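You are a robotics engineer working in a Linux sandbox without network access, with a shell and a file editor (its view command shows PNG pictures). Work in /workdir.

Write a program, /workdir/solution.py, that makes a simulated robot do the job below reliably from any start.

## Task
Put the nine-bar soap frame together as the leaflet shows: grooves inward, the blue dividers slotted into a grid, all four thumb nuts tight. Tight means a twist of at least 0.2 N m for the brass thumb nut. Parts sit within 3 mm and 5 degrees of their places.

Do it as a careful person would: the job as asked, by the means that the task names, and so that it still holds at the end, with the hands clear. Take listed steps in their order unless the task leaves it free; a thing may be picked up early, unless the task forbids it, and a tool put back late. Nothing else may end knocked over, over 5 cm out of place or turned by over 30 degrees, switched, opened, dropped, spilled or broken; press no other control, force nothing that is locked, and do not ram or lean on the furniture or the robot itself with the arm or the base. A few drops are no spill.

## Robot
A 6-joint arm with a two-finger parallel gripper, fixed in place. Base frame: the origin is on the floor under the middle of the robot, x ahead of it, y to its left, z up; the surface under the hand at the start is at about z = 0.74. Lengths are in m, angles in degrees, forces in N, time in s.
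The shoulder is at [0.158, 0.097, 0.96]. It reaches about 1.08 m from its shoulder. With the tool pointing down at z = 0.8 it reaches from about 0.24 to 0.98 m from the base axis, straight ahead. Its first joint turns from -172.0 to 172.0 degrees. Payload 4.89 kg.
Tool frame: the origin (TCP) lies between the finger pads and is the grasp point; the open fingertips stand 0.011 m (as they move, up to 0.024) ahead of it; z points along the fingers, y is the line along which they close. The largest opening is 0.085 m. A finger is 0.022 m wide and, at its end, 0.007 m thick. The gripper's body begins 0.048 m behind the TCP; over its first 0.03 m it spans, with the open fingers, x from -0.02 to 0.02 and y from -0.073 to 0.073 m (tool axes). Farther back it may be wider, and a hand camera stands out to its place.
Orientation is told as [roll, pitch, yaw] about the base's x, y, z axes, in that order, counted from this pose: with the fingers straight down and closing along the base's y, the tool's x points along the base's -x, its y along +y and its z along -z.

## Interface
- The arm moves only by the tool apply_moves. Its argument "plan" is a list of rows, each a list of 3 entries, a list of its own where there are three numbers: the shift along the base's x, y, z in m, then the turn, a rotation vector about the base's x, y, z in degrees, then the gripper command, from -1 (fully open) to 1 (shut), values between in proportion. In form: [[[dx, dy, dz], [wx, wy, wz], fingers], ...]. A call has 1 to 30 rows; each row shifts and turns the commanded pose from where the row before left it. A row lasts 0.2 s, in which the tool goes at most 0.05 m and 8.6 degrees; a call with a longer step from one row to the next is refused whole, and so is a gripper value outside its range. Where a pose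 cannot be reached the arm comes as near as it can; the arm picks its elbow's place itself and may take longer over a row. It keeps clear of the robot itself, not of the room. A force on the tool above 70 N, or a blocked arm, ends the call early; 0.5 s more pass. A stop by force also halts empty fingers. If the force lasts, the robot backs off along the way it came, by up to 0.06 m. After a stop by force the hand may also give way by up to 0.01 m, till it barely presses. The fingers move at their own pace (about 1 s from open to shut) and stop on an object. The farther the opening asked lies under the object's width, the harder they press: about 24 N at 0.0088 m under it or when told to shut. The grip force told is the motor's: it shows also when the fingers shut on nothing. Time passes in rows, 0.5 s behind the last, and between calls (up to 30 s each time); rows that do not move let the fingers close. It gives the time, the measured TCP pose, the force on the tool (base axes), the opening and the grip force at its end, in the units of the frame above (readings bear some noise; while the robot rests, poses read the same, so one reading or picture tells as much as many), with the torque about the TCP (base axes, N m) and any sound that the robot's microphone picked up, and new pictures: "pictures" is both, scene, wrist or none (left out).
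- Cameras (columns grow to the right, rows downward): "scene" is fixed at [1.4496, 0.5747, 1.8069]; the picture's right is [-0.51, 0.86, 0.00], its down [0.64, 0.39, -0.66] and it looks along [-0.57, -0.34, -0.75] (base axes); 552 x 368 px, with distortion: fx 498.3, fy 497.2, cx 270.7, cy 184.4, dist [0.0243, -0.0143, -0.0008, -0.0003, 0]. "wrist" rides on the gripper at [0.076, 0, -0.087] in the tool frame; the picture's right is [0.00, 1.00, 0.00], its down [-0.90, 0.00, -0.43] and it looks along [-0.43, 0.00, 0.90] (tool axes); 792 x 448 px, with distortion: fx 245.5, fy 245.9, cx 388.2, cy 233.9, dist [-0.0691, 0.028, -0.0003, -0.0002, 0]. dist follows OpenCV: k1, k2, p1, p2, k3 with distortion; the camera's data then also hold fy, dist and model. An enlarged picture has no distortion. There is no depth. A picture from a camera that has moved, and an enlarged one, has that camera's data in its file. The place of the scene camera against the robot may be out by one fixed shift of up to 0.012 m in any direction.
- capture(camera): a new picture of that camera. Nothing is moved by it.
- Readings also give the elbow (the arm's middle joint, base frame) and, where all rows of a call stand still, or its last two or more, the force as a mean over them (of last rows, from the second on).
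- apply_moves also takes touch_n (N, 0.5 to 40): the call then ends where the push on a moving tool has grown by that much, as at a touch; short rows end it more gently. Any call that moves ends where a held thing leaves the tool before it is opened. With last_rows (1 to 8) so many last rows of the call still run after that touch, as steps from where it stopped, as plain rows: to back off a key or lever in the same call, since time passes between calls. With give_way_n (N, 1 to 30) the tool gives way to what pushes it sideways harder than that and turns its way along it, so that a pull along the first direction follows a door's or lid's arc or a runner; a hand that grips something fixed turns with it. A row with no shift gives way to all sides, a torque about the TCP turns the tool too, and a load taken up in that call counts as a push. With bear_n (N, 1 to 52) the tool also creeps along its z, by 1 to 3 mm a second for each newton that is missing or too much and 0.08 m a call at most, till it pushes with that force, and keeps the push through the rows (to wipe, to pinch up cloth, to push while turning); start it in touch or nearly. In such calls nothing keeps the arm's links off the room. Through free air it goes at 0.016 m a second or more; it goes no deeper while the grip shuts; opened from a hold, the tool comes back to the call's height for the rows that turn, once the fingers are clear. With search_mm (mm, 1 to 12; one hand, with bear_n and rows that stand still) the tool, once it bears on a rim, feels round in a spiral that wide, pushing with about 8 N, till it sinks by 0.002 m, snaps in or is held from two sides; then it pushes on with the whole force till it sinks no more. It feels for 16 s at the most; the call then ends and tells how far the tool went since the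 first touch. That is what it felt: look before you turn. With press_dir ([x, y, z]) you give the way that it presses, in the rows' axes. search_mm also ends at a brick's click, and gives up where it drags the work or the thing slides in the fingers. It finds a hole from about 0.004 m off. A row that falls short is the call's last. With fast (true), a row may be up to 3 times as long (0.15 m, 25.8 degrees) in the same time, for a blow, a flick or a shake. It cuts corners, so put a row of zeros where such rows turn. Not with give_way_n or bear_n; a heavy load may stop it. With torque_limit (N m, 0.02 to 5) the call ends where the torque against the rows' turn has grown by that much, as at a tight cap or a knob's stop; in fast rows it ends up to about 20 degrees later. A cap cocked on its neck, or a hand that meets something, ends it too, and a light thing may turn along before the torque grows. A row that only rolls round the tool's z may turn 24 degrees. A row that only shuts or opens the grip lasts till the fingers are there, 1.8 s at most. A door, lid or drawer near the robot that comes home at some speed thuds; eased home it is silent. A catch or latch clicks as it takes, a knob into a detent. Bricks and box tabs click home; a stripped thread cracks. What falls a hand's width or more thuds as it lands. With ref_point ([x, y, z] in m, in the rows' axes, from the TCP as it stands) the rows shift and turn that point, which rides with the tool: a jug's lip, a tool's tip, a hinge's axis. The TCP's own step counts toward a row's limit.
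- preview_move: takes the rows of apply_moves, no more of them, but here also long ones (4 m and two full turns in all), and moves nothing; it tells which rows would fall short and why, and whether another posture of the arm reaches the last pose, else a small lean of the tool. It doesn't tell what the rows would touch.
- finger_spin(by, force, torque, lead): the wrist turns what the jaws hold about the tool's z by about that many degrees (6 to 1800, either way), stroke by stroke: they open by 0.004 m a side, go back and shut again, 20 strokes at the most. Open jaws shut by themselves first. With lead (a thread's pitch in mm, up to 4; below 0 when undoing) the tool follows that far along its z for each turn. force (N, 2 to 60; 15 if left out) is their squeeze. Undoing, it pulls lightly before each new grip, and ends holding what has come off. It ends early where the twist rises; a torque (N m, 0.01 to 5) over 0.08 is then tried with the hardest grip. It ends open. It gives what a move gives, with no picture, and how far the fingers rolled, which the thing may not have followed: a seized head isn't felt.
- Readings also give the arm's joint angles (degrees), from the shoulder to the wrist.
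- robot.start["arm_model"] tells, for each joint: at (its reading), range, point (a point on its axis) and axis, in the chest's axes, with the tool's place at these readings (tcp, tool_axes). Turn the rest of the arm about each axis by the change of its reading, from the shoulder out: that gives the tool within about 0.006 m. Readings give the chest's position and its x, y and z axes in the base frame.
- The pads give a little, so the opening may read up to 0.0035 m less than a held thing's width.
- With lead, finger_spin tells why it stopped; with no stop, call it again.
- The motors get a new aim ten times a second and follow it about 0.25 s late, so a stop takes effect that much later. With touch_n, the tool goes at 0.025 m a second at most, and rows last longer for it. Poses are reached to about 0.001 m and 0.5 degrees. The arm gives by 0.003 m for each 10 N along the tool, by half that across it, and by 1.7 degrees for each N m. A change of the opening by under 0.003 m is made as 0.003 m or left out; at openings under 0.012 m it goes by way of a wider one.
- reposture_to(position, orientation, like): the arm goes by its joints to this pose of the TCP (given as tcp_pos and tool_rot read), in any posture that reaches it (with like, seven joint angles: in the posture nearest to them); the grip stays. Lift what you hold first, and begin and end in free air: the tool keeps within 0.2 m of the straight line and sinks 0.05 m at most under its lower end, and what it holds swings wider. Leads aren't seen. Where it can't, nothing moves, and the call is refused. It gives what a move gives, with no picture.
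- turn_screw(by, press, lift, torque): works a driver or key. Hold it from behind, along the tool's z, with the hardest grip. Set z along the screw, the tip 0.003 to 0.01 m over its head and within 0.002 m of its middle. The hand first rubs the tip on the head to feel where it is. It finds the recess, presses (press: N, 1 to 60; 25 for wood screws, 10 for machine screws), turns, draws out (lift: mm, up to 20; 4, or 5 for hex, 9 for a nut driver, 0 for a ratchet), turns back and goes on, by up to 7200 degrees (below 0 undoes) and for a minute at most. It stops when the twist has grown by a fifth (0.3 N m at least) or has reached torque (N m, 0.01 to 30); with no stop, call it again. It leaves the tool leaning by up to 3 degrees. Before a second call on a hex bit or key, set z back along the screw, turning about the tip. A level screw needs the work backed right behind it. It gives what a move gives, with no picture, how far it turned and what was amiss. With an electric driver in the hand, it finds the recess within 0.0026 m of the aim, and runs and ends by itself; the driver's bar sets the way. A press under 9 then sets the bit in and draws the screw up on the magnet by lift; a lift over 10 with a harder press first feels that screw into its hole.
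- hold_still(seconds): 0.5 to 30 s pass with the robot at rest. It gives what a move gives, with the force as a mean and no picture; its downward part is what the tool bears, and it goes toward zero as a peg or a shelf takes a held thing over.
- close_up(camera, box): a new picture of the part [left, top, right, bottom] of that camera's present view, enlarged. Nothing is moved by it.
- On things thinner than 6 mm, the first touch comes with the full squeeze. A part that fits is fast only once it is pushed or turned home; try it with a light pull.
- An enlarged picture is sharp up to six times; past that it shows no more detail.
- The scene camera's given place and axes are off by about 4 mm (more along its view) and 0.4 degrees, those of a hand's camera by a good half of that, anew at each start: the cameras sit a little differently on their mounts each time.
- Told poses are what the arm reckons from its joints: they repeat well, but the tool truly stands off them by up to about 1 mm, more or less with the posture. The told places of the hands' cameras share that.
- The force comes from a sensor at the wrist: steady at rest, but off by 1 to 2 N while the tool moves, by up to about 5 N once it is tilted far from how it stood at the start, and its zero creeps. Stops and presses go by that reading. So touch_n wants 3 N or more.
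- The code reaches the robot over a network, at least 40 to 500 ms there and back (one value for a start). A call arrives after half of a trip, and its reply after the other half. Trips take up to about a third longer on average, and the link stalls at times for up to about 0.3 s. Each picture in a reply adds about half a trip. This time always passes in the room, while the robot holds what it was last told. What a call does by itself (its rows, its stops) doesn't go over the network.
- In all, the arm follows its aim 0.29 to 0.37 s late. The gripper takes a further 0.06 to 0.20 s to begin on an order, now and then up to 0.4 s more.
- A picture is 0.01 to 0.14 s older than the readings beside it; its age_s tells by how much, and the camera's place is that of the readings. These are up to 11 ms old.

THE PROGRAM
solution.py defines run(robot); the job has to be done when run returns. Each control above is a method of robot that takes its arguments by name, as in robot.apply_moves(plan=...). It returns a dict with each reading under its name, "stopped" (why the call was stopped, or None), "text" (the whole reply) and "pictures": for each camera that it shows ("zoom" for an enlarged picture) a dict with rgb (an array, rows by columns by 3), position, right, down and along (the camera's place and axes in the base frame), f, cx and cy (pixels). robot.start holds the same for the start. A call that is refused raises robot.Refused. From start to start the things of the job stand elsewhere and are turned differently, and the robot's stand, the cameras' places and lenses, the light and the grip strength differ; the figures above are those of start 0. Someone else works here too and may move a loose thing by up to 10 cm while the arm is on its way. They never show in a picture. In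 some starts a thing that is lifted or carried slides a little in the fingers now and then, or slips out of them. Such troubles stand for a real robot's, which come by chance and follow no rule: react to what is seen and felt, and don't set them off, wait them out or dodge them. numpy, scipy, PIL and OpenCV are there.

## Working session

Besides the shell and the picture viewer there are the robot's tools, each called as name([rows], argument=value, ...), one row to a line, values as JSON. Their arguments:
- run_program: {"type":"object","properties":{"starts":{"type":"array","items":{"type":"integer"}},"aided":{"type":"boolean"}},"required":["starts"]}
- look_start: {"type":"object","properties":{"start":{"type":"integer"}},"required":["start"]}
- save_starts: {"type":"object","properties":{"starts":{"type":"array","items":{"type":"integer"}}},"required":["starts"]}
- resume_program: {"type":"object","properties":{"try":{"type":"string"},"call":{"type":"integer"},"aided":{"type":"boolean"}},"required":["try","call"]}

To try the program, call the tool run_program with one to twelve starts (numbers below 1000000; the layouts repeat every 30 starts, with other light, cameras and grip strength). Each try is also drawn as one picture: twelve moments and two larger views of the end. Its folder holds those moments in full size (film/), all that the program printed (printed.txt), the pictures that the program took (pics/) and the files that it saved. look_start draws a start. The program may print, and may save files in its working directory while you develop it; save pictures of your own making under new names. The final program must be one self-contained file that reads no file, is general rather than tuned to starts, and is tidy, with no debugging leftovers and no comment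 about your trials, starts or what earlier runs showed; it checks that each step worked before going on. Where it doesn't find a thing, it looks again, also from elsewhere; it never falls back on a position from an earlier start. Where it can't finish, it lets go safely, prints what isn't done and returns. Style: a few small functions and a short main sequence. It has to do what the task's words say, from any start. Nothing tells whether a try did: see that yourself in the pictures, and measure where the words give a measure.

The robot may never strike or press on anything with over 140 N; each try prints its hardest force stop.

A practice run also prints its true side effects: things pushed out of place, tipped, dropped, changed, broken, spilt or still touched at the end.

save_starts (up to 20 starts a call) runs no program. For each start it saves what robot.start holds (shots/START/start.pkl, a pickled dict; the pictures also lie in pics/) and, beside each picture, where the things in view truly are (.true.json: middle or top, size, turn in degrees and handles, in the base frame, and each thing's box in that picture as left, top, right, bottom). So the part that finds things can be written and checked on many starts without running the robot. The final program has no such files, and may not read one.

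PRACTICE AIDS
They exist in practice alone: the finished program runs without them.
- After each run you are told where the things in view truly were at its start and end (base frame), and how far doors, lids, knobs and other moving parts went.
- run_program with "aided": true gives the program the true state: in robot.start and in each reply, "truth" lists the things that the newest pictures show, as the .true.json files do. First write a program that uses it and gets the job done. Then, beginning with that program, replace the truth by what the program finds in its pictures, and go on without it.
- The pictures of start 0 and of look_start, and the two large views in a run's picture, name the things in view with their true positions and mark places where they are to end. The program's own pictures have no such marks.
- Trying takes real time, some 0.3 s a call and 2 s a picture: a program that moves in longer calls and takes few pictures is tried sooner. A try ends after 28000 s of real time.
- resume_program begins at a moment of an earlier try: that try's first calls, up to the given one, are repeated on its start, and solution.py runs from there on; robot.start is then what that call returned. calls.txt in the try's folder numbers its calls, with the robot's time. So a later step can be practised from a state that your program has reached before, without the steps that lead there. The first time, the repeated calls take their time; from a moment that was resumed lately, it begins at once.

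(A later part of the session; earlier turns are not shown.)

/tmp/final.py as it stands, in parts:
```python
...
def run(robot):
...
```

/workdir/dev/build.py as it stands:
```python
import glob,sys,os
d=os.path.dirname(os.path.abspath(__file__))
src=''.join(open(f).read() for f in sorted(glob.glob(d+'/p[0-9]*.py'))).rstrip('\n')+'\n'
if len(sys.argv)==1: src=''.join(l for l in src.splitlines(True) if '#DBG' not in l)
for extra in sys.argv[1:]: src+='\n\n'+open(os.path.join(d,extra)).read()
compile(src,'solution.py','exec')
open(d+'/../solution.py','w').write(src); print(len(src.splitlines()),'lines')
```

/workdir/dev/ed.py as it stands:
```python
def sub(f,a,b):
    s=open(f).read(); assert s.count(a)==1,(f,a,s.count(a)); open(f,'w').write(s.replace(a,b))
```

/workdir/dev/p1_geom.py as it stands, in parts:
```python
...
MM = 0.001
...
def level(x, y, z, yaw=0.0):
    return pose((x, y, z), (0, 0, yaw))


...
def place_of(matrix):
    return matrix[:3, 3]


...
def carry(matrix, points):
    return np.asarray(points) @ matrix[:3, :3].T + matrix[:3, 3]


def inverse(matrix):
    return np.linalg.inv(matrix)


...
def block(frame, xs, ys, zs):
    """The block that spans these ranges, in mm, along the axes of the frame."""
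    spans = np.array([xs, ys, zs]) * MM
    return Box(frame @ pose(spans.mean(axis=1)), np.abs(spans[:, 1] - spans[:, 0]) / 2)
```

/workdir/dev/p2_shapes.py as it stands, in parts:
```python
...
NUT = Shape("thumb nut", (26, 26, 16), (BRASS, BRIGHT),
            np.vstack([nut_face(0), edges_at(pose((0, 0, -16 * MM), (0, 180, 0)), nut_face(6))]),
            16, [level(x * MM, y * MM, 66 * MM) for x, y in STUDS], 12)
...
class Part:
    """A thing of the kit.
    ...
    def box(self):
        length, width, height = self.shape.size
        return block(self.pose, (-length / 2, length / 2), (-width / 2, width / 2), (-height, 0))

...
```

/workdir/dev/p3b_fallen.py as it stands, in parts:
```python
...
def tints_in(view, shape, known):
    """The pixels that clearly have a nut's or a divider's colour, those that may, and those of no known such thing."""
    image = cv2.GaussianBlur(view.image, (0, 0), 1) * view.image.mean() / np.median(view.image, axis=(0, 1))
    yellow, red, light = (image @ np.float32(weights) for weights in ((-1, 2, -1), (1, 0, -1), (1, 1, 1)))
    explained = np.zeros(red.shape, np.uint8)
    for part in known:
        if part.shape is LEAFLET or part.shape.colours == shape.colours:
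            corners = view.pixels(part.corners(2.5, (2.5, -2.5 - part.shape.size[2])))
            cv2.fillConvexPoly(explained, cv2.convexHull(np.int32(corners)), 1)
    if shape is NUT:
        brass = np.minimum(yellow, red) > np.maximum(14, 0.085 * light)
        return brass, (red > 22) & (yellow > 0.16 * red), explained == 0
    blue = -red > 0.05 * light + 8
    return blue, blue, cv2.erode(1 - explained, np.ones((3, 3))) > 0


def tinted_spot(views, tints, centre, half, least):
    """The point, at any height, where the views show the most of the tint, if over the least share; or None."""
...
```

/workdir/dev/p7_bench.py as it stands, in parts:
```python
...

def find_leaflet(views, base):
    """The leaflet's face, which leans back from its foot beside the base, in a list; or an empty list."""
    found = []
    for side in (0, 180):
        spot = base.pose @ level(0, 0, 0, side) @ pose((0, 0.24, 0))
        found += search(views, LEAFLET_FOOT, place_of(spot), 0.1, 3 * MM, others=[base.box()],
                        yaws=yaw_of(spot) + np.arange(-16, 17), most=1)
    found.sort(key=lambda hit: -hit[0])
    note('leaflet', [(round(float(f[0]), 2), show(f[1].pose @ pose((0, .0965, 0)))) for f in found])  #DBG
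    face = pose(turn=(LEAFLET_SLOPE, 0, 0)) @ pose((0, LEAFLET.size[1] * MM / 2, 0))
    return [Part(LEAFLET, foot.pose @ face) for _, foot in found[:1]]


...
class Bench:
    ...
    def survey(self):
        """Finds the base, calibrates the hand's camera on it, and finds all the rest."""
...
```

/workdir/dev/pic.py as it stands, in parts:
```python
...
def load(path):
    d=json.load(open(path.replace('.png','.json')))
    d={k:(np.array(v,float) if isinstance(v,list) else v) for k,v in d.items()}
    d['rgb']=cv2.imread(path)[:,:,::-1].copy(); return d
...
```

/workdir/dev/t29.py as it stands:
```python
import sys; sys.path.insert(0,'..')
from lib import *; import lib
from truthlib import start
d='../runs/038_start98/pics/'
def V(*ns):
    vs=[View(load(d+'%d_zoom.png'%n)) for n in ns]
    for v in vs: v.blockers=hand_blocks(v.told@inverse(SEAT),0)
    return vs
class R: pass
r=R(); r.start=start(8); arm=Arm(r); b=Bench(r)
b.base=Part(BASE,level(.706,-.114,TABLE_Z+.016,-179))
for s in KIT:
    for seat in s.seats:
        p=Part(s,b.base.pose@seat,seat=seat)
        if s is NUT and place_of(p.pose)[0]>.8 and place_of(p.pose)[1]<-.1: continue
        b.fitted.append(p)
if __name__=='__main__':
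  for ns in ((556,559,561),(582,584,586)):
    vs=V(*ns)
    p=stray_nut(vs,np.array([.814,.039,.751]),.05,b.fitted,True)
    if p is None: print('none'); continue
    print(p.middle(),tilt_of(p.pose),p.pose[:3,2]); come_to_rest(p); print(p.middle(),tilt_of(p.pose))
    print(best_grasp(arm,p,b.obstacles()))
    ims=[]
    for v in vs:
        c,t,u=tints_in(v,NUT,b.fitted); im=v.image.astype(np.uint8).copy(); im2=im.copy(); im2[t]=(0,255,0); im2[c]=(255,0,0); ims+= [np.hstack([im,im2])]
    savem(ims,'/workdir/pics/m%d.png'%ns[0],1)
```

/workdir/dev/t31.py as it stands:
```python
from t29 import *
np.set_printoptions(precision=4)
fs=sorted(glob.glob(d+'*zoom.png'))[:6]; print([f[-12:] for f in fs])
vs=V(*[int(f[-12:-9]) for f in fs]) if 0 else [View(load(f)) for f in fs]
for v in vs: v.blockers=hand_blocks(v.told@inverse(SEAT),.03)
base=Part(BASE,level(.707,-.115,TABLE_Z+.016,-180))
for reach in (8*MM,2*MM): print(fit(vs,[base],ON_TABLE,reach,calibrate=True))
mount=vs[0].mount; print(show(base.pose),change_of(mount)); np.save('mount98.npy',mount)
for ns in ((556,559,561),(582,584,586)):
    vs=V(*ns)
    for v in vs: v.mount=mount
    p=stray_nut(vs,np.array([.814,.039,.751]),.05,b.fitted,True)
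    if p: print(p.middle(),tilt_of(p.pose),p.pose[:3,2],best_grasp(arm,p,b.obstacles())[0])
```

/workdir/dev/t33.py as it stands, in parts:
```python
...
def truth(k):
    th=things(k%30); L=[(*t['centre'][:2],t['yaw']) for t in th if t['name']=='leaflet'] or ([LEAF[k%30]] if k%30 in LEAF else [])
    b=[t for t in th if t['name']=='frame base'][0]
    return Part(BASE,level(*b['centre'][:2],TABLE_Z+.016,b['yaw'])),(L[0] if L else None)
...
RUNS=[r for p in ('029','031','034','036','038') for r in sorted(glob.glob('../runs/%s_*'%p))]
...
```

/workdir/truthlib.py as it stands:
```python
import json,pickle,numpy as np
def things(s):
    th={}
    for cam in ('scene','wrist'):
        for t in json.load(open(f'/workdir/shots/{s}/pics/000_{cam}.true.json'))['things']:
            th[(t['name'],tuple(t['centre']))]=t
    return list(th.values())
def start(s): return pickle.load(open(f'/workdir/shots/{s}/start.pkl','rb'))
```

```bash
cd /workdir/dev; grep -n "def block" -A8 p1_geom.py; python3 - <<'E'
from ed import sub
f='p7_bench.py' if 'def find_leaflet' in open('p7_bench.py').read() else 'p4_arm.py'
sub(f,'''    found = []
    for side in (0, 180):
        spot =''','''    found, mask = [], block(base.pose, (-160, 160), (-115, 115), (-16, 0))
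    for side in (0, 180):
        spot =''')
sub(f,'''0.1, 3 * MM, others=[base.box()],''','''0.1, 3 * MM, others=[mask],''')
E
cat > t35.py <<'E'
from t33 import *
def job(run):
    k=int(run.split('start')[1]); base,L=truth(k); views=survey(run); out=[]; lib.note=lambda *a:out.append([o[0] for o in a[1]])
    leaf=lib.find_leaflet(views,base)
    nuts=[Part(NUT,level(*t['centre'][:2],.756,0)) for t in things(k%30) if 'nut' in t['name']]
    res=[]
    for th in (25,14):
        tints=[]
        for view in views:
            c,t,u=tints_in(view,NUT,nuts+leaf)
            image = cv2.GaussianBlur(view.image, (0, 0), 1) * view.image.mean() / np.median(view.image, axis=(0, 1))
            yellow, red, light = (image @ np.float32(w) for w in ((-1, 2, -1), (1, 0, -1), (1, 1, 1)))
            tints.append((np.minimum(yellow,red)>np.maximum(th,.085*light),t,u))
        for least in (.15,.08,.04):
            s=tinted_spot(views,tints,place_of(base.pose),.4,least)
            if s is not None: break
        res.append(None if s is None else (least,np.round(carry(inverse(base.pose),s)/MM)))
    return '%s %s nuts %d %s'%(run[-8:],out[0],len(nuts),res)
if __name__=='__main__':
    for o in Pool(2).imap(job,RUNS[12:]): print(o,flush=True)
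E
python3 t35.py
```

```text
127:def block(frame, xs, ys, zs):
128-    """The block that spans these ranges, in mm, along the axes of the frame."""
129-    spans = np.array([xs, ys, zs]) * MM
130-    return Box(frame @ pose(spans.mean(axis=1)), np.abs(spans[:, 1] - spans[:, 0]) / 2)
131-
132-
_start60 [0.77, 0.32] nuts 4 [(0.04, array([-395.,  -84.,   90.])), (0.04, array([-392.,  -84.,   90.]))]
_start61 [0.81, 0.33] nuts 4 [(0.08, array([-391.,  -44.,   98.])), (0.08, array([-394.,  -44.,   98.]))]
_start62 [0.86, 0.29] nuts 4 [None, (0.04, array([-387.,  -42.,   98.]))]
_start63 [0.8, 0.35] nuts 4 [(0.08, array([-390., -102.,   98.])), (0.08, array([-399.,  -45.,   82.]))]
_start64 [0.73, 0.33] nuts 4 [(0.04, array([-396.,  -45.,   90.])), (0.08, array([-399.,  -45.,   90.]))]
_start65 [0.8, 0.28] nuts 4 [(0.08, array([-395.,  -55.,   90.])), (0.15, array([-389.,  -49.,   82.]))]
_start66 [0.75, 0.33] nuts 4 [(0.08, array([-401.,   -1.,   98.])), (0.15, array([-401.,   -1.,   98.]))]
_start67 [0.82, 0.31] nuts 4 [(0.08, array([-393.,   37.,   90.])), (0.08, array([-393.,   37.,   90.]))]
_start68 [0.59, 0.21] nuts 4 [(0.08, array([-399.,  -75.,   98.])), (0.08, array([-393.,  -57.,   90.]))]
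_start69 [0.69, 0.29] nuts 4 [(0.04, array([-381.,  -63.,   98.])), (0.08, array([-393.,  -63.,   98.]))]
_start70 [0.85, 0.35] nuts 4 [(0.08, array([414.,  88.,  90.])), (0.08, array([491.,  81.,  26.]))]
_start71 [0.79, 0.24] nuts 4 [None, (0.04, array([-399.,  -36.,   98.]))]
_start66 [0.74, 0.33] nuts 4 [(0.08, array([-405.,  -46.,   98.])), (0.15, array([-405.,  -46.,   98.]))]
_start72 [0.68, 0.27] nuts 4 [None, (0.04, array([-400.,  -41.,   98.]))]
_start73 [0.78, 0.34] nuts 4 [(0.04, array([-396.,  -36.,   90.])), (0.08, array([-390.,  -36.,   98.]))]
_start74 [0.76, 0.28] nuts 4 [None, (0.04, array([-392.,  -22.,   98.]))]
_start75 [0.79, 0.32] nuts 4 [None, (0.04, array([-399.,  -70.,   98.]))]
_start76 [0.85, 0.37] nuts 4 [(0.15, array([-511.,   28.,   26.])), (0.15, array([-511.,   28.,   26.]))]
_start77 [0.83, 0.3] nuts 4 [(0.04, array([-454., -116.,   74.])), (0.08, array([-493.,  -79.,   34.]))]
_start78 [0.77, 0.22] nuts 4 [None, None]
_start79 [0.77, 0.29] nuts 4 [(0.08, array([-503.,  -62.,   26.])), (0.15, array([-503.,  -62.,   26.]))]
_start80 [0.71, 0.27] nuts 4 [None, (0.04, array([-383., -115.,   98.]))]
_start81 [0.78, 0.26] nuts 4 [(0.08, array([-453., -164.,   58.])), (0.08, array([-441., -173.,   50.]))]
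_start82 [0.7, 0.28] nuts 4 [(0.08, array([-390.,  -99.,   98.])), (0.08, array([-390.,  -90.,   98.]))]
_start77 [0.83, 0.3] nuts 4 [(0.04, array([-454., -116.,   74.])), (0.08, array([-493.,  -79.,   34.]))]
_start83 [0.86, 0.39] nuts 4 [(0.04, array([-399.,  -42.,   90.])), (0.08, array([-387.,  -39.,   98.]))]
_start84 [0.81, 0.37] nuts 4 [None, (0.04, array([-392.,  -73.,   98.]))]
_start85 [0.72, 0.4] nuts 4 [(0.08, array([-401.,  -89.,   98.])), (0.08, array([-394.,  -59.,   82.]))]
_start86 [0.79, 0.33] nuts 4 [(0.08, array([-398.,  -87.,   98.])), (0.08, array([-401.,  -87.,   98.]))]
_start87 [0.86, 0.25] nuts 4 [(0.08, array([-398.,  -40.,   90.])), (0.08, array([-401.,  -37.,   90.]))]
_start88 [0.83, 0.25] nuts 4 [(0.08, array([-461., -116.,   58.])), (0.08, array([-489.,  -89.,   26.]))]
_start89 [0.77, 0.25] nuts 4 [(0.04, array([-386.,  -66.,   98.])), (0.08, array([-395.,  -73.,   90.]))]
_start90 [0.84, 0.31] nuts 4 [None, (0.04, array([-393.,  -72.,   98.]))]
_start91 [0.86, 0.35] nuts 4 [(0.04, array([-400.,  -59.,   98.])), (0.04, array([-400.,  -59.,   98.]))]
_start92 [0.87, 0.3] nuts 4 [None, (0.04, array([-396.,  -45.,   90.]))]
_start93 [0.81, 0.3] nuts 4 [(0.04, array([-396.,  -33.,   98.])), (0.08, array([-393.,  -39.,   98.]))]
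start100 [0.72, 0.33] nuts 4 [(0.04, array([486.,  85.,  34.])), (0.08, array([457.,  72.,  50.]))]
start101 [0.82, 0.28] nuts 4 [(0.04, array([-396.,  -36.,   98.])), (0.08, array([-396.,  -36.,   98.]))]
start102 [0.75, 0.27] nuts 4 [(0.04, array([-391.,  -38.,   98.])), (0.08, array([-400.,  -44.,   90.]))]
start103 [0.75, 0.35] nuts 4 [(0.04, array([-396.,  -54.,   98.])), (0.08, array([-399.,  -48.,   90.]))]
start104 [0.78, 0.29] nuts 4 [(0.04, array([-395.,  -21.,   90.])), (0.08, array([-401.,  -21.,   90.]))]
start105 [0.75, 0.35] nuts 4 [None, (0.04, array([-397.,  -16.,   98.]))]
_start94 [0.68, 0.28] nuts 4 [(0.04, array([-396.,  -36.,   98.])), (0.08, array([-396.,  -39.,   98.]))]
_start95 [0.8, 0.25] nuts 4 [(0.04, array([-398.,  -70.,   98.])), (0.08, array([-395.,  -58.,   90.]))]
_start96 [0.8, 0.29] nuts 4 [(0.04, array([-395.,  -41.,   98.])), (0.08, array([-399.,  -49.,   98.]))]
_start97 [0.82, 0.3] nuts 4 [(0.08, array([-392.,   43.,   90.])), (0.08, array([-395.,   43.,   90.]))]
_start98 [0.54, 0.21] nuts 4 [(0.04, array([-393.,  -63.,   90.])), (0.08, array([-399.,  -57.,   90.]))]
_start99 [0.65, 0.29] nuts 4 [(0.04, array([-396.,  -57.,   98.])), (0.08, array([-399.,  -42.,   98.]))]
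```

```bash
cd /workdir/dev; cat > t36.py <<'E'
from t29 import *
mount=np.load('mount98.npy')
for ns in ((556,559,561),(582,584,586),(619,621,623),(550,552,554),(570,572,574),(588,590,592),(594,597,599)):
    vs=V(*ns)
    for v in vs: v.mount=mount
    out=[]
    for th in (25,20,18,16,14):
        tints=[]
        for view in vs:
            c,t,u=tints_in(view,NUT,b.fitted)
            image = cv2.GaussianBlur(view.image, (0, 0), 1) * view.image.mean() / np.median(view.image, axis=(0, 1))
            yellow, red, light = (image @ np.float32(w) for w in ((-1, 2, -1), (1, 0, -1), (1, 1, 1)))
            tints.append((np.minimum(yellow,red)>np.maximum(th,.085*light),t,u))
        out.append(max([0]+[l for l in np.arange(.05,.9,.05) if tinted_spot(vs,tints,np.array([.814,.039,0]),.03,l) is not None]))
    print(ns,np.array(out))
E
python3 t36.py
```

```text
(556, 559, 561) [0.15 0.4  0.6  0.65 0.65]
(582, 584, 586) [0.1  0.55 0.65 0.65 0.65]
(619, 621, 623) [0.1  0.55 0.6  0.65 0.65]
(550, 552, 554) [0.25 0.35 0.4  0.4  0.45]
(570, 572, 574) [0.2  0.3  0.35 0.4  0.4 ]
(588, 590, 592) [0.1  0.25 0.3  0.35 0.4 ]
(594, 597, 599) [0 0 0 0 0]
```

```bash
cd /workdir/dev; python3 - <<'E'
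from ed import sub
sub('p3b_fallen.py','np.maximum(14, 0.085 * light)','np.maximum(17, 0.085 * light)')
E
python3 t31.py | tail -2; python3 fake.py 16 17; python3 build.py; cp ../solution.py ../final_v2.py.txt; diff ../final_v1.py.txt ../solution.py; awk 'length>120' ../solution.py | wc -l
```

```text
stray nut [1.     0.5635]
[0.8142 0.0402 0.7518] 40.58251783049171 [-0.1423  0.6348  0.7595] 14.818735009575722
16 t=617 n=213 lw lw ew ew(0,-8,-6)r6c14 ew ld ld sd sd tn tn tn tn nutz mean 36 max 50
17 t=622 n=212 lw lw ew ew(0,4,-6)r7c10 ew ld ld sd sd tn tn tn tn nutz mean 32 max 40
1966 lines
586c586
<         brass = np.minimum(yellow, red) > np.maximum(25, 0.085 * light)
---
>         brass = np.minimum(yellow, red) > np.maximum(17, 0.085 * light)
1189c1189
<     found = []
---
>     found, mask = [], block(base.pose, (-160, 160), (-115, 115), (-16, 0))
1191,1192c1191,1192
<         spot = base.pose @ level(0, 0, 0, side) @ pose((0, 0.28, 0))
<         found += search(views, LEAFLET_FOOT, place_of(spot), 0.15, 3 * MM, others=[base.box()],
---
>         spot = base.pose @ level(0, 0, 0, side) @ pose((0, 0.24, 0))
>         found += search(views, LEAFLET_FOOT, place_of(spot), 0.1, 3 * MM, others=[mask],
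0
```

run_program(starts=[106,107,108,109,110,111,112,113,114,115,116,117])

```text
start 106: the program ran to its end; ended at 1801 s after 505 calls; force stops 0; side effects: none; picture: runs/039_start106/film.png
truly, at the start (base frame, m): frame base middle [0.501, -0.441, 0.779], turned -138.0 degrees; long wall middle [0.655, -0.262, 0.765], turned 148.0 degrees; end wall middle [0.671, -0.474, 0.765], turned 37.0 degrees; long divider strip middle [0.342, -0.543, 0.78], turned -48.0 degrees; short divider strip middle [0.292, -0.588, 0.78], turned -48.0 degrees; long wall middle [0.73, -0.154, 0.765], turned -46.0 degrees; end wall middle [0.518, -0.643, 0.765], turned -120.0 degrees; long divider strip middle [0.316, -0.566, 0.78], turned -48.0 degrees; short divider strip middle [0.267, -0.61, 0.78], turned -48.0 degrees; brass thumb nut middle [0.676, -0.174, 0.748], turned 115.0 degrees; brass thumb nut middle [0.464, -0.23, 0.748], turned 129.0 degrees; brass thumb nut middle [0.226, -0.455, 0.748], turned -91.0 degrees; brass thumb nut middle [0.176, -0.527, 0.748], turned -53.0 degrees; rose clay soap bar middle [0.743, -0.063, 0.77], turned -137.0 degrees; rose clay soap bar middle [0.699, -0.022, 0.77], turned -134.0 degrees; rose clay soap bar middle [0.789, -0.102, 0.77], turned -136.0 degrees
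truly, at the end (base frame, m): frame base middle [0.501, -0.441, 0.779], turned -138.0 degrees; long wall middle [0.56, -0.507, 0.781], turned 42.0 degrees; end wall middle [0.585, -0.366, 0.781], turned 132.0 degrees; long divider strip middle [0.484, -0.422, 0.788], turned 42.0 degrees; short divider strip middle [0.475, -0.465, 0.788], turned 132.0 degrees; long wall middle [0.442, -0.376, 0.781], turned -138.0 degrees; end wall middle [0.418, -0.517, 0.781], turned -48.0 degrees; long divider strip middle [0.518, -0.461, 0.788], turned 42.0 degrees; short divider strip middle [0.526, -0.418, 0.788], turned 132.0 degrees; brass thumb nut middle [0.657, -0.418, 0.814], turned -1.0 degrees; brass thumb nut middle [0.54, -0.288, 0.814], turned 99.0 degrees; brass thumb nut middle [0.345, -0.463, 0.814], turned -99.0 degrees; brass thumb nut middle [0.463, -0.594, 0.814], turned -64.0 degrees; divider holder middle [0.306, -0.575, 0.752], turned -138.0 degrees; leaflet middle [0.66, -0.74, 0.873], turned -139.0 degrees
Trouble: the long wall is no longer in the hand
Trouble: the arm was stopped on its way: stopped in row 4: the held thing left the tool; the commanded pose is now the measured one
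Trouble: the arm was stopped on its way: stopped in row 14: the held thing left the tool; the commanded pose is now the measured one
The frame is together, and all four thumb nuts are tight.

start 107: the program ran to its end; ended at 1504 s after 397 calls; force stops 0; side effects: none; picture: runs/039_start107/film.png
truly, at the start (base frame, m): frame base middle [0.586, 0.35, 0.779], turned -46.0 degrees; long wall middle [0.442, 0.483, 0.765], turned -133.0 degrees; end wall middle [0.672, 0.549, 0.765], turned 125.0 degrees; long divider strip middle [0.716, 0.211, 0.78], turned 44.0 degrees; short divider strip middle [0.762, 0.163, 0.78], turned 44.0 degrees; long wall middle [0.513, 0.642, 0.765], turned 46.0 degrees; end wall middle [0.722, 0.417, 0.765], turned 142.0 degrees; long divider strip middle [0.74, 0.187, 0.78], turned 44.0 degrees; short divider strip middle [0.786, 0.138, 0.78], turned 44.0 degrees; brass thumb nut middle [0.313, 0.566, 0.748], turned 140.0 degrees; brass thumb nut middle [0.469, 0.232, 0.748], turned -109.0 degrees; brass thumb nut middle [0.376, 0.335, 0.748], turned -178.0 degrees; brass thumb nut middle [0.568, 0.169, 0.748], turned 136.0 degrees; rose clay soap bar middle [0.164, 0.558, 0.77], turned -44.0 degrees; rose clay soap bar middle [0.204, 0.602, 0.77], turned -47.0 degrees; rose clay soap bar middle [0.243, 0.648, 0.77], turned -46.0 degrees
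truly, at the end (base frame, m): frame base middle [0.586, 0.35, 0.779], turned -46.0 degrees; long wall middle [0.651, 0.411, 0.781], turned 134.0 degrees; end wall middle [0.666, 0.269, 0.781], turned 44.0 degrees; long divider strip middle [0.607, 0.368, 0.788], turned 134.0 degrees; short divider strip middle [0.612, 0.324, 0.788], turned 44.0 degrees; long wall middle [0.524, 0.288, 0.781], turned -46.0 degrees; end wall middle [0.51, 0.431, 0.781], turned -136.0 degrees; long divider strip middle [0.569, 0.332, 0.788], turned 134.0 degrees; short divider strip middle [0.564, 0.375, 0.788], turned 44.0 degrees; brass thumb nut middle [0.559, 0.505, 0.814], turned 120.0 degrees; brass thumb nut middle [0.741, 0.317, 0.814], turned -177.0 degrees; brass thumb nut middle [0.432, 0.383, 0.814], turned 149.0 degrees; brass thumb nut middle [0.614, 0.194, 0.814], turned 144.0 degrees; divider holder middle [0.75, 0.176, 0.752], turned -46.0 degrees; leaflet middle [0.869, 0.573, 0.873], turned -43.0 degrees
The frame is together, and all four thumb nuts are tight.

start 108: the program ran to its end; ended at 1586 s after 380 calls; force stops 0; side effects: none; picture: runs/039_start108/film.png
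truly, at the start (base frame, m): frame base middle [0.419, 0.606, 0.779], turned -6.0 degrees; long wall middle [0.207, 0.584, 0.765], turned -96.0 degrees; end wall middle [0.266, 0.764, 0.765], turned -178.0 degrees; long divider strip middle [0.613, 0.65, 0.78], turned 89.0 degrees; short divider strip middle [0.68, 0.649, 0.78], turned 89.0 degrees; long wall middle [0.13, 0.61, 0.765], turned -95.0 degrees; end wall middle [0.475, 0.778, 0.765], turned 0.0 degrees; long divider strip middle [0.647, 0.65, 0.78], turned 89.0 degrees; short divider strip middle [0.714, 0.648, 0.78], turned 89.0 degrees; brass thumb nut middle [0.074, 0.673, 0.748], turned 6.0 degrees; brass thumb nut middle [0.398, 0.438, 0.748], turned 139.0 degrees; brass thumb nut middle [0.558, 0.433, 0.748], turned -138.0 degrees; brass thumb nut middle [0.506, 0.44, 0.748], turned 99.0 degrees; rose clay soap bar middle [-0.028, 0.46, 0.77], turned 1.0 degrees; rose clay soap bar middle [-0.031, 0.52, 0.77], turned -2.0 degrees
truly, at the end (base frame, m): frame base middle [0.419, 0.605, 0.779], turned -5.0 degrees; long wall middle [0.411, 0.517, 0.781], turned -6.0 degrees; end wall middle [0.306, 0.616, 0.781], turned -95.0 degrees; long divider strip middle [0.421, 0.631, 0.788], turned 175.0 degrees; short divider strip middle [0.454, 0.602, 0.788], turned 85.0 degrees; long wall middle [0.427, 0.693, 0.781], turned 175.0 degrees; end wall middle [0.531, 0.595, 0.781], turned 85.0 degrees; long divider strip middle [0.417, 0.579, 0.788], turned -6.0 degrees; short divider strip middle [0.384, 0.608, 0.788], turned 85.0 degrees; brass thumb nut middle [0.297, 0.705, 0.814], turned -36.0 degrees; brass thumb nut middle [0.28, 0.53, 0.814], turned 76.0 degrees; brass thumb nut middle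 [0.558, 0.68, 0.814], turned -159.0 degrees; brass thumb nut middle [0.541, 0.505, 0.814], turned 80.0 degrees; divider holder middle [0.663, 0.649, 0.752], turned -1.0 degrees; leaflet middle [0.365, 0.959, 0.873], turned 2.0 degrees
Trouble: the thumb nut is no longer where it was seen
The frame is together, and all four thumb nuts are tight.

start 109: the program ran to its end; ended at 1517 s after 394 calls; force stops 0; side effects: none; picture: runs/039_start109/film.png
truly, at the start (base frame, m): frame base middle [0.646, 0.278, 0.779], turned -45.0 degrees; long wall middle [0.518, 0.419, 0.765], turned -138.0 degrees; end wall middle [0.627, 0.571, 0.765], turned 129.0 degrees; long divider strip middle [0.754, 0.08, 0.78], turned 48.0 degrees; short divider strip middle [0.804, 0.035, 0.78], turned 48.0 degrees; long wall middle [0.451, 0.439, 0.765], turned -131.0 degrees; end wall middle [0.755, 0.402, 0.765], turned 112.0 degrees; long divider strip middle [0.779, 0.057, 0.78], turned 48.0 degrees; short divider strip middle [0.829, 0.013, 0.78], turned 48.0 degrees; brass thumb nut middle [0.426, 0.558, 0.748], turned 115.0 degrees; brass thumb nut middle [0.465, 0.27, 0.748], turned 160.0 degrees; brass thumb nut middle [0.586, 0.127, 0.748], turned -153.0 degrees; brass thumb nut middle [0.639, 0.056, 0.748], turned -47.0 degrees; divider holder middle [0.792, 0.046, 0.752], turned -42.0 degrees
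truly, at the end (base frame, m): frame base middle [0.645, 0.277, 0.779], turned -45.0 degrees; long wall middle [0.584, 0.214, 0.781], turned -45.0 degrees; end wall middle [0.565, 0.356, 0.781], turned -134.0 degrees; long divider strip middle [0.664, 0.296, 0.788], turned 136.0 degrees; short divider strip middle [0.67, 0.253, 0.788], turned 46.0 degrees; long wall middle [0.706, 0.341, 0.781], turned 136.0 degrees; end wall middle [0.726, 0.199, 0.781], turned 46.0 degrees; long divider strip middle [0.628, 0.258, 0.788], turned 136.0 degrees; short divider strip middle [0.62, 0.301, 0.788], turned 46.0 degrees; brass thumb nut middle [0.614, 0.432, 0.814], turned 60.0 degrees; brass thumb nut middle [0.49, 0.307, 0.814], turned 133.0 degrees; brass thumb nut middle [0.676, 0.123, 0.814], turned -136.0 degrees; brass thumb nut middle [0.8, 0.248, 0.814], turned -71.0 degrees; divider holder middle [0.79, 0.048, 0.752], turned -42.0 degrees; leaflet middle [0.836, 0.595, 0.873], turned -40.0 degrees
Trouble: the thumb nut is no longer where it was seen
The frame is together, and all four thumb nuts are tight.

start 110: the program ran to its end; ended at 1461 s after 387 calls; force stops 0; side effects: none; picture: runs/039_start110/film.png
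truly, at the start (base frame, m): frame base middle [0.75, -0.075, 0.779], turned 171.0 degrees; long wall middle [0.94, -0.048, 0.765], turned 90.0 degrees; end wall middle [0.825, -0.253, 0.765], turned 165.0 degrees; long divider strip middle [0.53, -0.058, 0.78], turned -88.0 degrees; short divider strip middle [0.463, -0.06, 0.78], turned -88.0 degrees; long wall middle [1.024, -0.11, 0.765], turned -70.0 degrees; end wall middle [0.593, -0.279, 0.765], turned -172.0 degrees; long divider strip middle [0.496, -0.059, 0.78], turned -88.0 degrees; short divider strip middle [0.429, -0.062, 0.78], turned -88.0 degrees; brass thumb nut middle [0.752, 0.109, 0.748], turned -82.0 degrees; brass thumb nut middle [0.594, 0.116, 0.748], turned -12.0 degrees; brass thumb nut middle [0.705, 0.114, 0.748], turned 14.0 degrees; brass thumb nut middle [0.525, 0.11, 0.748], turned -158.0 degrees
truly, at the end (base frame, m): frame base middle [0.749, -0.075, 0.779], turned 171.0 degrees; long wall middle [0.735, -0.162, 0.781], turned -9.0 degrees; end wall middle [0.638, -0.056, 0.781], turned -99.0 degrees; long divider strip middle [0.745, -0.1, 0.788], turned 171.0 degrees; short divider strip middle [0.715, -0.069, 0.788], turned -99.0 degrees; long wall middle [0.764, 0.012, 0.781], turned 170.0 degrees; end wall middle [0.861, -0.093, 0.781], turned 81.0 degrees; long divider strip middle [0.754, -0.049, 0.788], turned -9.0 degrees; short divider strip middle [0.784, -0.08, 0.788], turned -99.0 degrees; brass thumb nut middle [0.606, -0.141, 0.814], turned 169.0 degrees; brass thumb nut middle [0.634, 0.033, 0.814], turned 1.0 degrees; brass thumb nut middle [0.893, -0.009, 0.814], turned -75.0 degrees; brass thumb nut middle [0.864, -0.183, 0.814], turned -172.0 degrees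; leaflet middle [0.76, -0.423, 0.873], turned 177.0 degrees; divider holder middle [0.481, -0.06, 0.752], turned -178.0 degrees; rose clay soap bar middle [1.179, -0.09, 0.77], turned -178.0 degrees
The frame is together, and all four thumb nuts are tight.

start 111: the program ran to its end; ended at 1616 s after 403 calls; force stops 0; side effects: none; picture: runs/039_start111/film.png
truly, at the start (base frame, m): frame base middle [0.417, -0.572, 0.779], turned -144.0 degrees; long wall middle [0.553, -0.403, 0.765], turned 137.0 degrees; end wall middle [0.622, -0.653, 0.765], turned 41.0 degrees; long divider strip middle [0.249, -0.716, 0.78], turned -49.0 degrees; short divider strip middle [0.199, -0.76, 0.78], turned -49.0 degrees; long wall middle [0.612, -0.355, 0.765], turned 137.0 degrees; end wall middle [0.4, -0.821, 0.765], turned -125.0 degrees; long divider strip middle [0.224, -0.739, 0.78], turned -49.0 degrees; short divider strip middle [0.173, -0.782, 0.78], turned -49.0 degrees; brass thumb nut middle [0.581, -0.221, 0.748], turned -119.0 degrees; brass thumb nut middle [0.361, -0.405, 0.748], turned -157.0 degrees; brass thumb nut middle [0.325, -0.443, 0.748], turned -23.0 degrees; brass thumb nut middle [0.238, -0.534, 0.748], turned 117.0 degrees; rose clay soap bar middle [0.628, -0.164, 0.77], turned -134.0 degrees; rose clay soap bar middle [0.673, -0.204, 0.77], turned -137.0 degrees
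truly, at the end (base frame, m): frame base middle [0.417, -0.571, 0.779], turned -144.0 degrees; long wall middle [0.469, -0.643, 0.781], turned 36.0 degrees; end wall middle [0.508, -0.506, 0.781], turned 126.0 degrees; long divider strip middle [0.432, -0.594, 0.788], turned 36.0 degrees; short divider strip middle [0.389, -0.593, 0.788], turned 126.0 degrees; long wall middle [0.365, -0.501, 0.781], turned -144.0 degrees; end wall middle [0.326, -0.638, 0.781], turned -54.0 degrees; long divider strip middle [0.402, -0.551, 0.788], turned 36.0 degrees; short divider strip middle [0.445, -0.552, 0.788], turned 126.0 degrees; brass thumb nut middle [0.363, -0.72, 0.814], turned 174.0 degrees; brass thumb nut middle [0.574, -0.566, 0.814], turned 174.0 degrees; brass thumb nut middle [0.471, -0.423, 0.814], turned -38.0 degrees; brass thumb nut middle [0.259, -0.577, 0.814], turned 93.0 degrees; divider holder middle [0.213, -0.748, 0.752], turned -139.0 degrees; leaflet middle [0.702, -0.788, 0.873], turned -132.0 degrees
Trouble: the thumb nut is no longer in the hand
The frame is together, and all four thumb nuts are tight.

start 112: the program ran to its end; ended at 1562 s after 414 calls; force stops 0; side effects: none; picture: runs/039_start112/film.png
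truly, at the start (base frame, m): frame base middle [0.692, -0.055, 0.779], turned -180.0 degrees; long wall middle [0.89, -0.048, 0.765], turned 90.0 degrees; end wall middle [0.81, -0.246, 0.765], turned 14.0 degrees; long divider strip middle [0.511, -0.03, 0.78], turned -89.0 degrees; short divider strip middle [0.444, -0.031, 0.78], turned -89.0 degrees; long wall middle [0.984, -0.083, 0.765], turned -96.0 degrees; end wall middle [0.47, -0.214, 0.765], turned -7.0 degrees; long divider strip middle [0.477, -0.031, 0.78], turned -89.0 degrees; short divider strip middle [0.41, -0.032, 0.78], turned -89.0 degrees; brass thumb nut middle [0.646, 0.1, 0.748], turned -86.0 degrees; brass thumb nut middle [0.646, -0.226, 0.748], turned -80.0 degrees; brass thumb nut middle [0.44, 0.115, 0.748], turned -99.0 degrees; brass thumb nut middle [0.755, 0.096, 0.748], turned 161.0 degrees; leaflet middle [0.724, -0.397, 0.873], turned -178.0 degrees
truly, at the end (base frame, m): frame base middle [0.692, -0.055, 0.779], turned -180.0 degrees; long wall middle [0.693, -0.144, 0.781], turned 0.0 degrees; end wall middle [0.58, -0.057, 0.781], turned -89.0 degrees; long divider strip middle [0.693, -0.083, 0.788], turned -180.0 degrees; short divider strip middle [0.658, -0.057, 0.788], turned -90.0 degrees; long wall middle [0.692, 0.033, 0.781], turned -180.0 degrees; end wall middle [0.805, -0.055, 0.781], turned 90.0 degrees; long divider strip middle [0.693, -0.03, 0.788], turned 0.0 degrees; short divider strip middle [0.727, -0.056, 0.788], turned -90.0 degrees; brass thumb nut middle [0.56, 0.032, 0.814], turned -147.0 degrees; brass thumb nut middle [0.561, -0.144, 0.814], turned -99.0 degrees; brass thumb nut middle [0.823, -0.142, 0.814], turned -143.0 degrees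; brass thumb nut middle [0.822, 0.034, 0.814], turned 120.0 degrees; leaflet middle [0.724, -0.397, 0.873], turned -178.0 degrees; rose clay soap bar middle [1.13, -0.15, 0.77], turned -180.0 degrees; rose clay soap bar middle [1.129, -0.09, 0.77], turned -178.0 degrees
The frame is together, and all four thumb nuts are tight.

start 113: the program ran to its end; ended at 1687 s after 457 calls; force stops 0; side effects: none; picture: runs/039_start113/film.png
truly, at the start (base frame, m): frame base middle [0.69, -0.003, 0.779], turned 180.0 degrees; long wall middle [0.892, 0.0, 0.765], turned 85.0 degrees; end wall middle [0.821, -0.186, 0.765], turned 172.0 degrees; long divider strip middle [0.5, 0.039, 0.78], turned -92.0 degrees; short divider strip middle [0.433, 0.041, 0.78], turned -92.0 degrees; long wall middle [0.988, 0.002, 0.765], turned -101.0 degrees; end wall middle [0.458, -0.182, 0.765], turned 29.0 degrees; long divider strip middle [0.466, 0.04, 0.78], turned -92.0 degrees; short divider strip middle [0.399, 0.043, 0.78], turned -92.0 degrees; brass thumb nut middle [0.574, 0.137, 0.748], turned 119.0 degrees; brass thumb nut middle [0.727, 0.149, 0.748], turned 38.0 degrees; brass thumb nut middle [0.63, 0.136, 0.748], turned -152.0 degrees; brass thumb nut middle [0.568, 0.187, 0.748], turned 74.0 degrees; leaflet middle [0.654, -0.36, 0.873], turned 176.0 degrees
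truly, at the end (base frame, m): frame base middle [0.69, -0.002, 0.779], turned 180.0 degrees; long wall middle [0.69, -0.091, 0.781], turned 0.0 degrees; end wall middle [0.578, -0.002, 0.781], turned -90.0 degrees; long divider strip middle [0.691, 0.024, 0.788], turned 0.0 degrees; short divider strip middle [0.656, -0.002, 0.788], turned -90.0 degrees; long wall middle [0.691, 0.086, 0.781], turned 180.0 degrees; end wall middle [0.804, -0.003, 0.781], turned 90.0 degrees; long divider strip middle [0.691, -0.028, 0.788], turned 180.0 degrees; short divider strip middle [0.726, -0.002, 0.788], turned -90.0 degrees; brass thumb nut middle [0.559, -0.09, 0.814], turned -117.0 degrees; brass thumb nut middle [0.821, 0.085, 0.814], turned -1.0 degrees; brass thumb nut middle [0.559, 0.086, 0.814], turned 172.0 degrees; brass thumb nut middle [0.821, -0.091, 0.814], turned -79.0 degrees; divider holder middle [0.452, 0.041, 0.752], turned 178.0 degrees; leaflet middle [0.654, -0.36, 0.873], turned 176.0 degrees
Trouble: a thumb nut did not get over its stud
Trouble: the arm was stopped on its way: stopped in row 12: the held thing left the tool; the commanded pose is now the measured one
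The frame is together, and all four thumb nuts are tight.

start 114: the program ran to its end; ended at 1910 s after 507 calls; force stops 0; side effects: none; picture: runs/039_start114/film.png
truly, at the start (base frame, m): frame base middle [0.749, -0.032, 0.779], turned 176.0 degrees; long wall middle [0.94, 0.002, 0.765], turned 90.0 degrees; end wall middle [0.898, -0.178, 0.765], turned 180.0 degrees; long divider strip middle [0.557, -0.006, 0.78], turned -87.0 degrees; short divider strip middle [0.491, -0.009, 0.78], turned -87.0 degrees; long wall middle [1.012, 0.017, 0.765], turned 81.0 degrees; end wall middle [0.495, -0.176, 0.765], turned 11.0 degrees; long divider strip middle [0.523, -0.007, 0.78], turned -87.0 degrees; short divider strip middle [0.457, -0.011, 0.78], turned -87.0 degrees; brass thumb nut middle [0.602, 0.108, 0.748], turned 173.0 degrees; brass thumb nut middle [0.661, 0.162, 0.748], turned -67.0 degrees; brass thumb nut middle [0.425, 0.123, 0.748], turned 175.0 degrees; brass thumb nut middle [0.841, 0.153, 0.748], turned -90.0 degrees; divider holder middle [0.506, -0.008, 0.752], turned -177.0 degrees
truly, at the end (base frame, m): frame base middle [0.75, -0.032, 0.779], turned 176.0 degrees; long wall middle [0.744, -0.12, 0.781], turned -4.0 degrees; end wall middle [0.639, -0.023, 0.781], turned -94.0 degrees; long divider strip middle [0.753, -0.006, 0.788], turned -5.0 degrees; short divider strip middle [0.716, -0.03, 0.788], turned -94.0 degrees; long wall middle [0.757, 0.056, 0.781], turned 176.0 degrees; end wall middle [0.863, -0.04, 0.781], turned 86.0 degrees; long divider strip middle [0.75, -0.058, 0.788], turned 176.0 degrees; short divider strip middle [0.786, -0.035, 0.788], turned -94.0 degrees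; brass thumb nut middle [0.626, 0.066, 0.814], turned 138.0 degrees; brass thumb nut middle [0.887, 0.046, 0.814], turned -44.0 degrees; brass thumb nut middle [0.612, -0.11, 0.814], turned 127.0 degrees; brass thumb nut middle [0.874, -0.13, 0.814], turned 180.0 degrees; divider holder middle [0.51, -0.008, 0.752], turned -176.0 degrees; leaflet middle [0.672, -0.34, 0.873], turned -173.0 degrees; rose clay soap bar middle [1.179, -0.04, 0.77], turned -178.0 degrees
Trouble: the long wall is no longer in the hand
Trouble: the long wall lay where it could not be grasped
Trouble: the arm was stopped on its way: stopped in row 7: the held thing left the tool; the commanded pose is now the measured one
The frame is together, and all four thumb nuts are tight.

start 115: the program ran to its end; ended at 1500 s after 378 calls; force stops 0; side effects: none; picture: runs/039_start115/film.png
truly, at the start (base frame, m): frame base middle [0.769, 0.018, 0.779], turned -179.0 degrees; long wall middle [1.077, 0.081, 0.765], turned 77.0 degrees; end wall middle [0.985, -0.168, 0.765], turned -7.0 degrees; long divider strip middle [0.549, 0.054, 0.78], turned -88.0 degrees; short divider strip middle [0.482, 0.051, 0.78], turned -88.0 degrees; long wall middle [0.999, 0.039, 0.765], turned 87.0 degrees; end wall middle [0.53, -0.114, 0.765], turned -179.0 degrees; long divider strip middle [0.515, 0.053, 0.78], turned -88.0 degrees; short divider strip middle [0.448, 0.05, 0.78], turned -88.0 degrees; brass thumb nut middle [0.606, 0.167, 0.748], turned 90.0 degrees; brass thumb nut middle [0.697, -0.134, 0.748], turned 140.0 degrees; brass thumb nut middle [0.767, 0.207, 0.748], turned -84.0 degrees; brass thumb nut middle [0.673, 0.231, 0.748], turned -82.0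 degrees; divider holder middle [0.498, 0.052, 0.752], turned -178.0 degrees; leaflet middle [0.773, -0.317, 0.873], turned 179.0 degrees
truly, at the end (base frame, m): frame base middle [0.769, 0.017, 0.779], turned -179.0 degrees; long wall middle [0.767, 0.105, 0.781], turned -179.0 degrees; end wall middle [0.882, 0.02, 0.781], turned 91.0 degrees; long divider strip middle [0.77, -0.008, 0.788], turned -179.0 degrees; short divider strip middle [0.735, 0.016, 0.788], turned -89.0 degrees; long wall middle [0.771, -0.07, 0.781], turned 1.0 degrees; end wall middle [0.656, 0.015, 0.781], turned -89.0 degrees; long divider strip middle [0.769, 0.043, 0.788], turned 1.0 degrees; short divider strip middle [0.804, 0.019, 0.788], turned -89.0 degrees; brass thumb nut middle [0.636, 0.103, 0.814], turned 71.0 degrees; brass thumb nut middle [0.64, -0.073, 0.814], turned 89.0 degrees; brass thumb nut middle [0.898, 0.108, 0.814], turned -173.0 degrees; brass thumb nut middle [0.902, -0.068, 0.814], turned -132.0 degrees; leaflet middle [0.773, -0.317, 0.873], turned 179.0 degrees; divider holder middle [0.5, 0.052, 0.752], turned -177.0 degrees; rose clay soap bar middle [1.179, 0.01, 0.77], turned -178.0 degrees
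The frame is together, and all four thumb nuts are tight.

start 116: the program ran to its end; ended at 1456 s after 377 calls; force stops 0; side effects: none; picture: runs/039_start116/film.png
truly, at the start (base frame, m): frame base middle [0.742, -0.011, 0.779], turned -177.0 degrees; long wall middle [0.964, 0.0, 0.765], turned 82.0 degrees; end wall middle [0.834, -0.205, 0.765], turned -2.0 degrees; long divider strip middle [0.555, 0.007, 0.78], turned -91.0 degrees; short divider strip middle [0.488, 0.008, 0.78], turned -91.0 degrees; long wall middle [1.069, -0.049, 0.765], turned -99.0 degrees; end wall middle [0.59, -0.165, 0.765], turned 4.0 degrees; long divider strip middle [0.521, 0.008, 0.78], turned -91.0 degrees; short divider strip middle [0.454, 0.008, 0.78], turned -91.0 degrees; brass thumb nut middle [0.948, 0.189, 0.748], turned 176.0 degrees; brass thumb nut middle [0.809, 0.161, 0.748], turned -63.0 degrees; brass thumb nut middle [0.736, 0.14, 0.748], turned -174.0 degrees; brass thumb nut middle [0.552, 0.156, 0.748], turned -177.0 degrees
truly, at the end (base frame, m): frame base middle [0.742, -0.011, 0.779], turned -177.0 degrees; long wall middle [0.749, -0.099, 0.781], turned 4.0 degrees; end wall middle [0.631, -0.019, 0.781], turned -87.0 degrees; long divider strip middle [0.746, -0.038, 0.788], turned -176.0 degrees; short divider strip middle [0.709, -0.013, 0.788], turned -87.0 degrees; long wall middle [0.738, 0.077, 0.781], turned -177.0 degrees; end wall middle [0.856, -0.005, 0.781], turned 93.0 degrees; long divider strip middle [0.742, 0.015, 0.788], turned -177.0 degrees; short divider strip middle [0.779, -0.009, 0.788], turned -87.0 degrees; brass thumb nut middle [0.617, -0.107, 0.814], turned 93.0 degrees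; brass thumb nut middle [0.879, -0.091, 0.814], turned -150.0 degrees; brass thumb nut middle [0.868, 0.084, 0.814], turned 147.0 degrees; brass thumb nut middle [0.606, 0.068, 0.814], turned 138.0 degrees; divider holder middle [0.507, 0.008, 0.752], turned 179.0 degrees; leaflet middle [0.7, -0.345, 0.873], turned 178.0 degrees
The frame is together, and all four thumb nuts are tight.

start 117: the program ran to its end; ended at 1451 s after 366 calls; force stops 0; side effects: none; picture: runs/039_start117/film.png
truly, at the start (base frame, m): frame base middle [0.808, -0.015, 0.779], turned -178.0 degrees; long wall middle [0.994, -0.013, 0.765], turned 92.0 degrees; end wall middle [0.824, -0.201, 0.765], turned -174.0 degrees; long divider strip middle [0.603, -0.032, 0.78], turned -81.0 degrees; short divider strip middle [0.537, -0.043, 0.78], turned -81.0 degrees; long wall middle [1.055, -0.147, 0.765], turned -86.0 degrees; end wall middle [0.626, -0.219, 0.765], turned -178.0 degrees; long divider strip middle [0.57, -0.038, 0.78], turned -81.0 degrees; short divider strip middle [0.504, -0.048, 0.78], turned -81.0 degrees; brass thumb nut middle [0.966, 0.181, 0.748], turned 134.0 degrees; brass thumb nut middle [0.898, 0.139, 0.748], turned -107.0 degrees; brass thumb nut middle [0.787, 0.149, 0.748], turned -153.0 degrees; brass thumb nut middle [0.527, 0.101, 0.748], turned 178.0 degrees; divider holder middle [0.553, -0.04, 0.752], turned -171.0 degrees
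truly, at the end (base frame, m): frame base middle [0.808, -0.016, 0.779], turned -178.0 degrees; long wall middle [0.812, -0.104, 0.781], turned 2.0 degrees; end wall middle [0.697, -0.02, 0.781], turned -88.0 degrees; long divider strip middle [0.808, 0.01, 0.788], turned 2.0 degrees; short divider strip middle [0.774, -0.017, 0.788], turned -88.0 degrees; long wall middle [0.805, 0.072, 0.781], turned -178.0 degrees; end wall middle [0.921, -0.012, 0.781], turned 92.0 degrees; long divider strip middle [0.81, -0.042, 0.788], turned -178.0 degrees; short divider strip middle [0.843, -0.014, 0.788], turned -88.0 degrees; brass thumb nut middle [0.942, -0.099, 0.814], turned 68.0 degrees; brass thumb nut middle [0.936, 0.077, 0.814], turned -151.0 degrees; brass thumb nut middle [0.674, 0.068, 0.814], turned 174.0 degrees; brass thumb nut middle [0.68, -0.108, 0.814], turned 135.0 degrees; divider holder middle [0.555, -0.04, 0.752], turned -170.0 degrees; leaflet middle [0.769, -0.358, 0.873], turned -176.0 degrees; rose clay soap bar middle [1.229, -0.04, 0.77], turned -178.0 degrees
The frame is together, and all four thumb nuts are tight.
```

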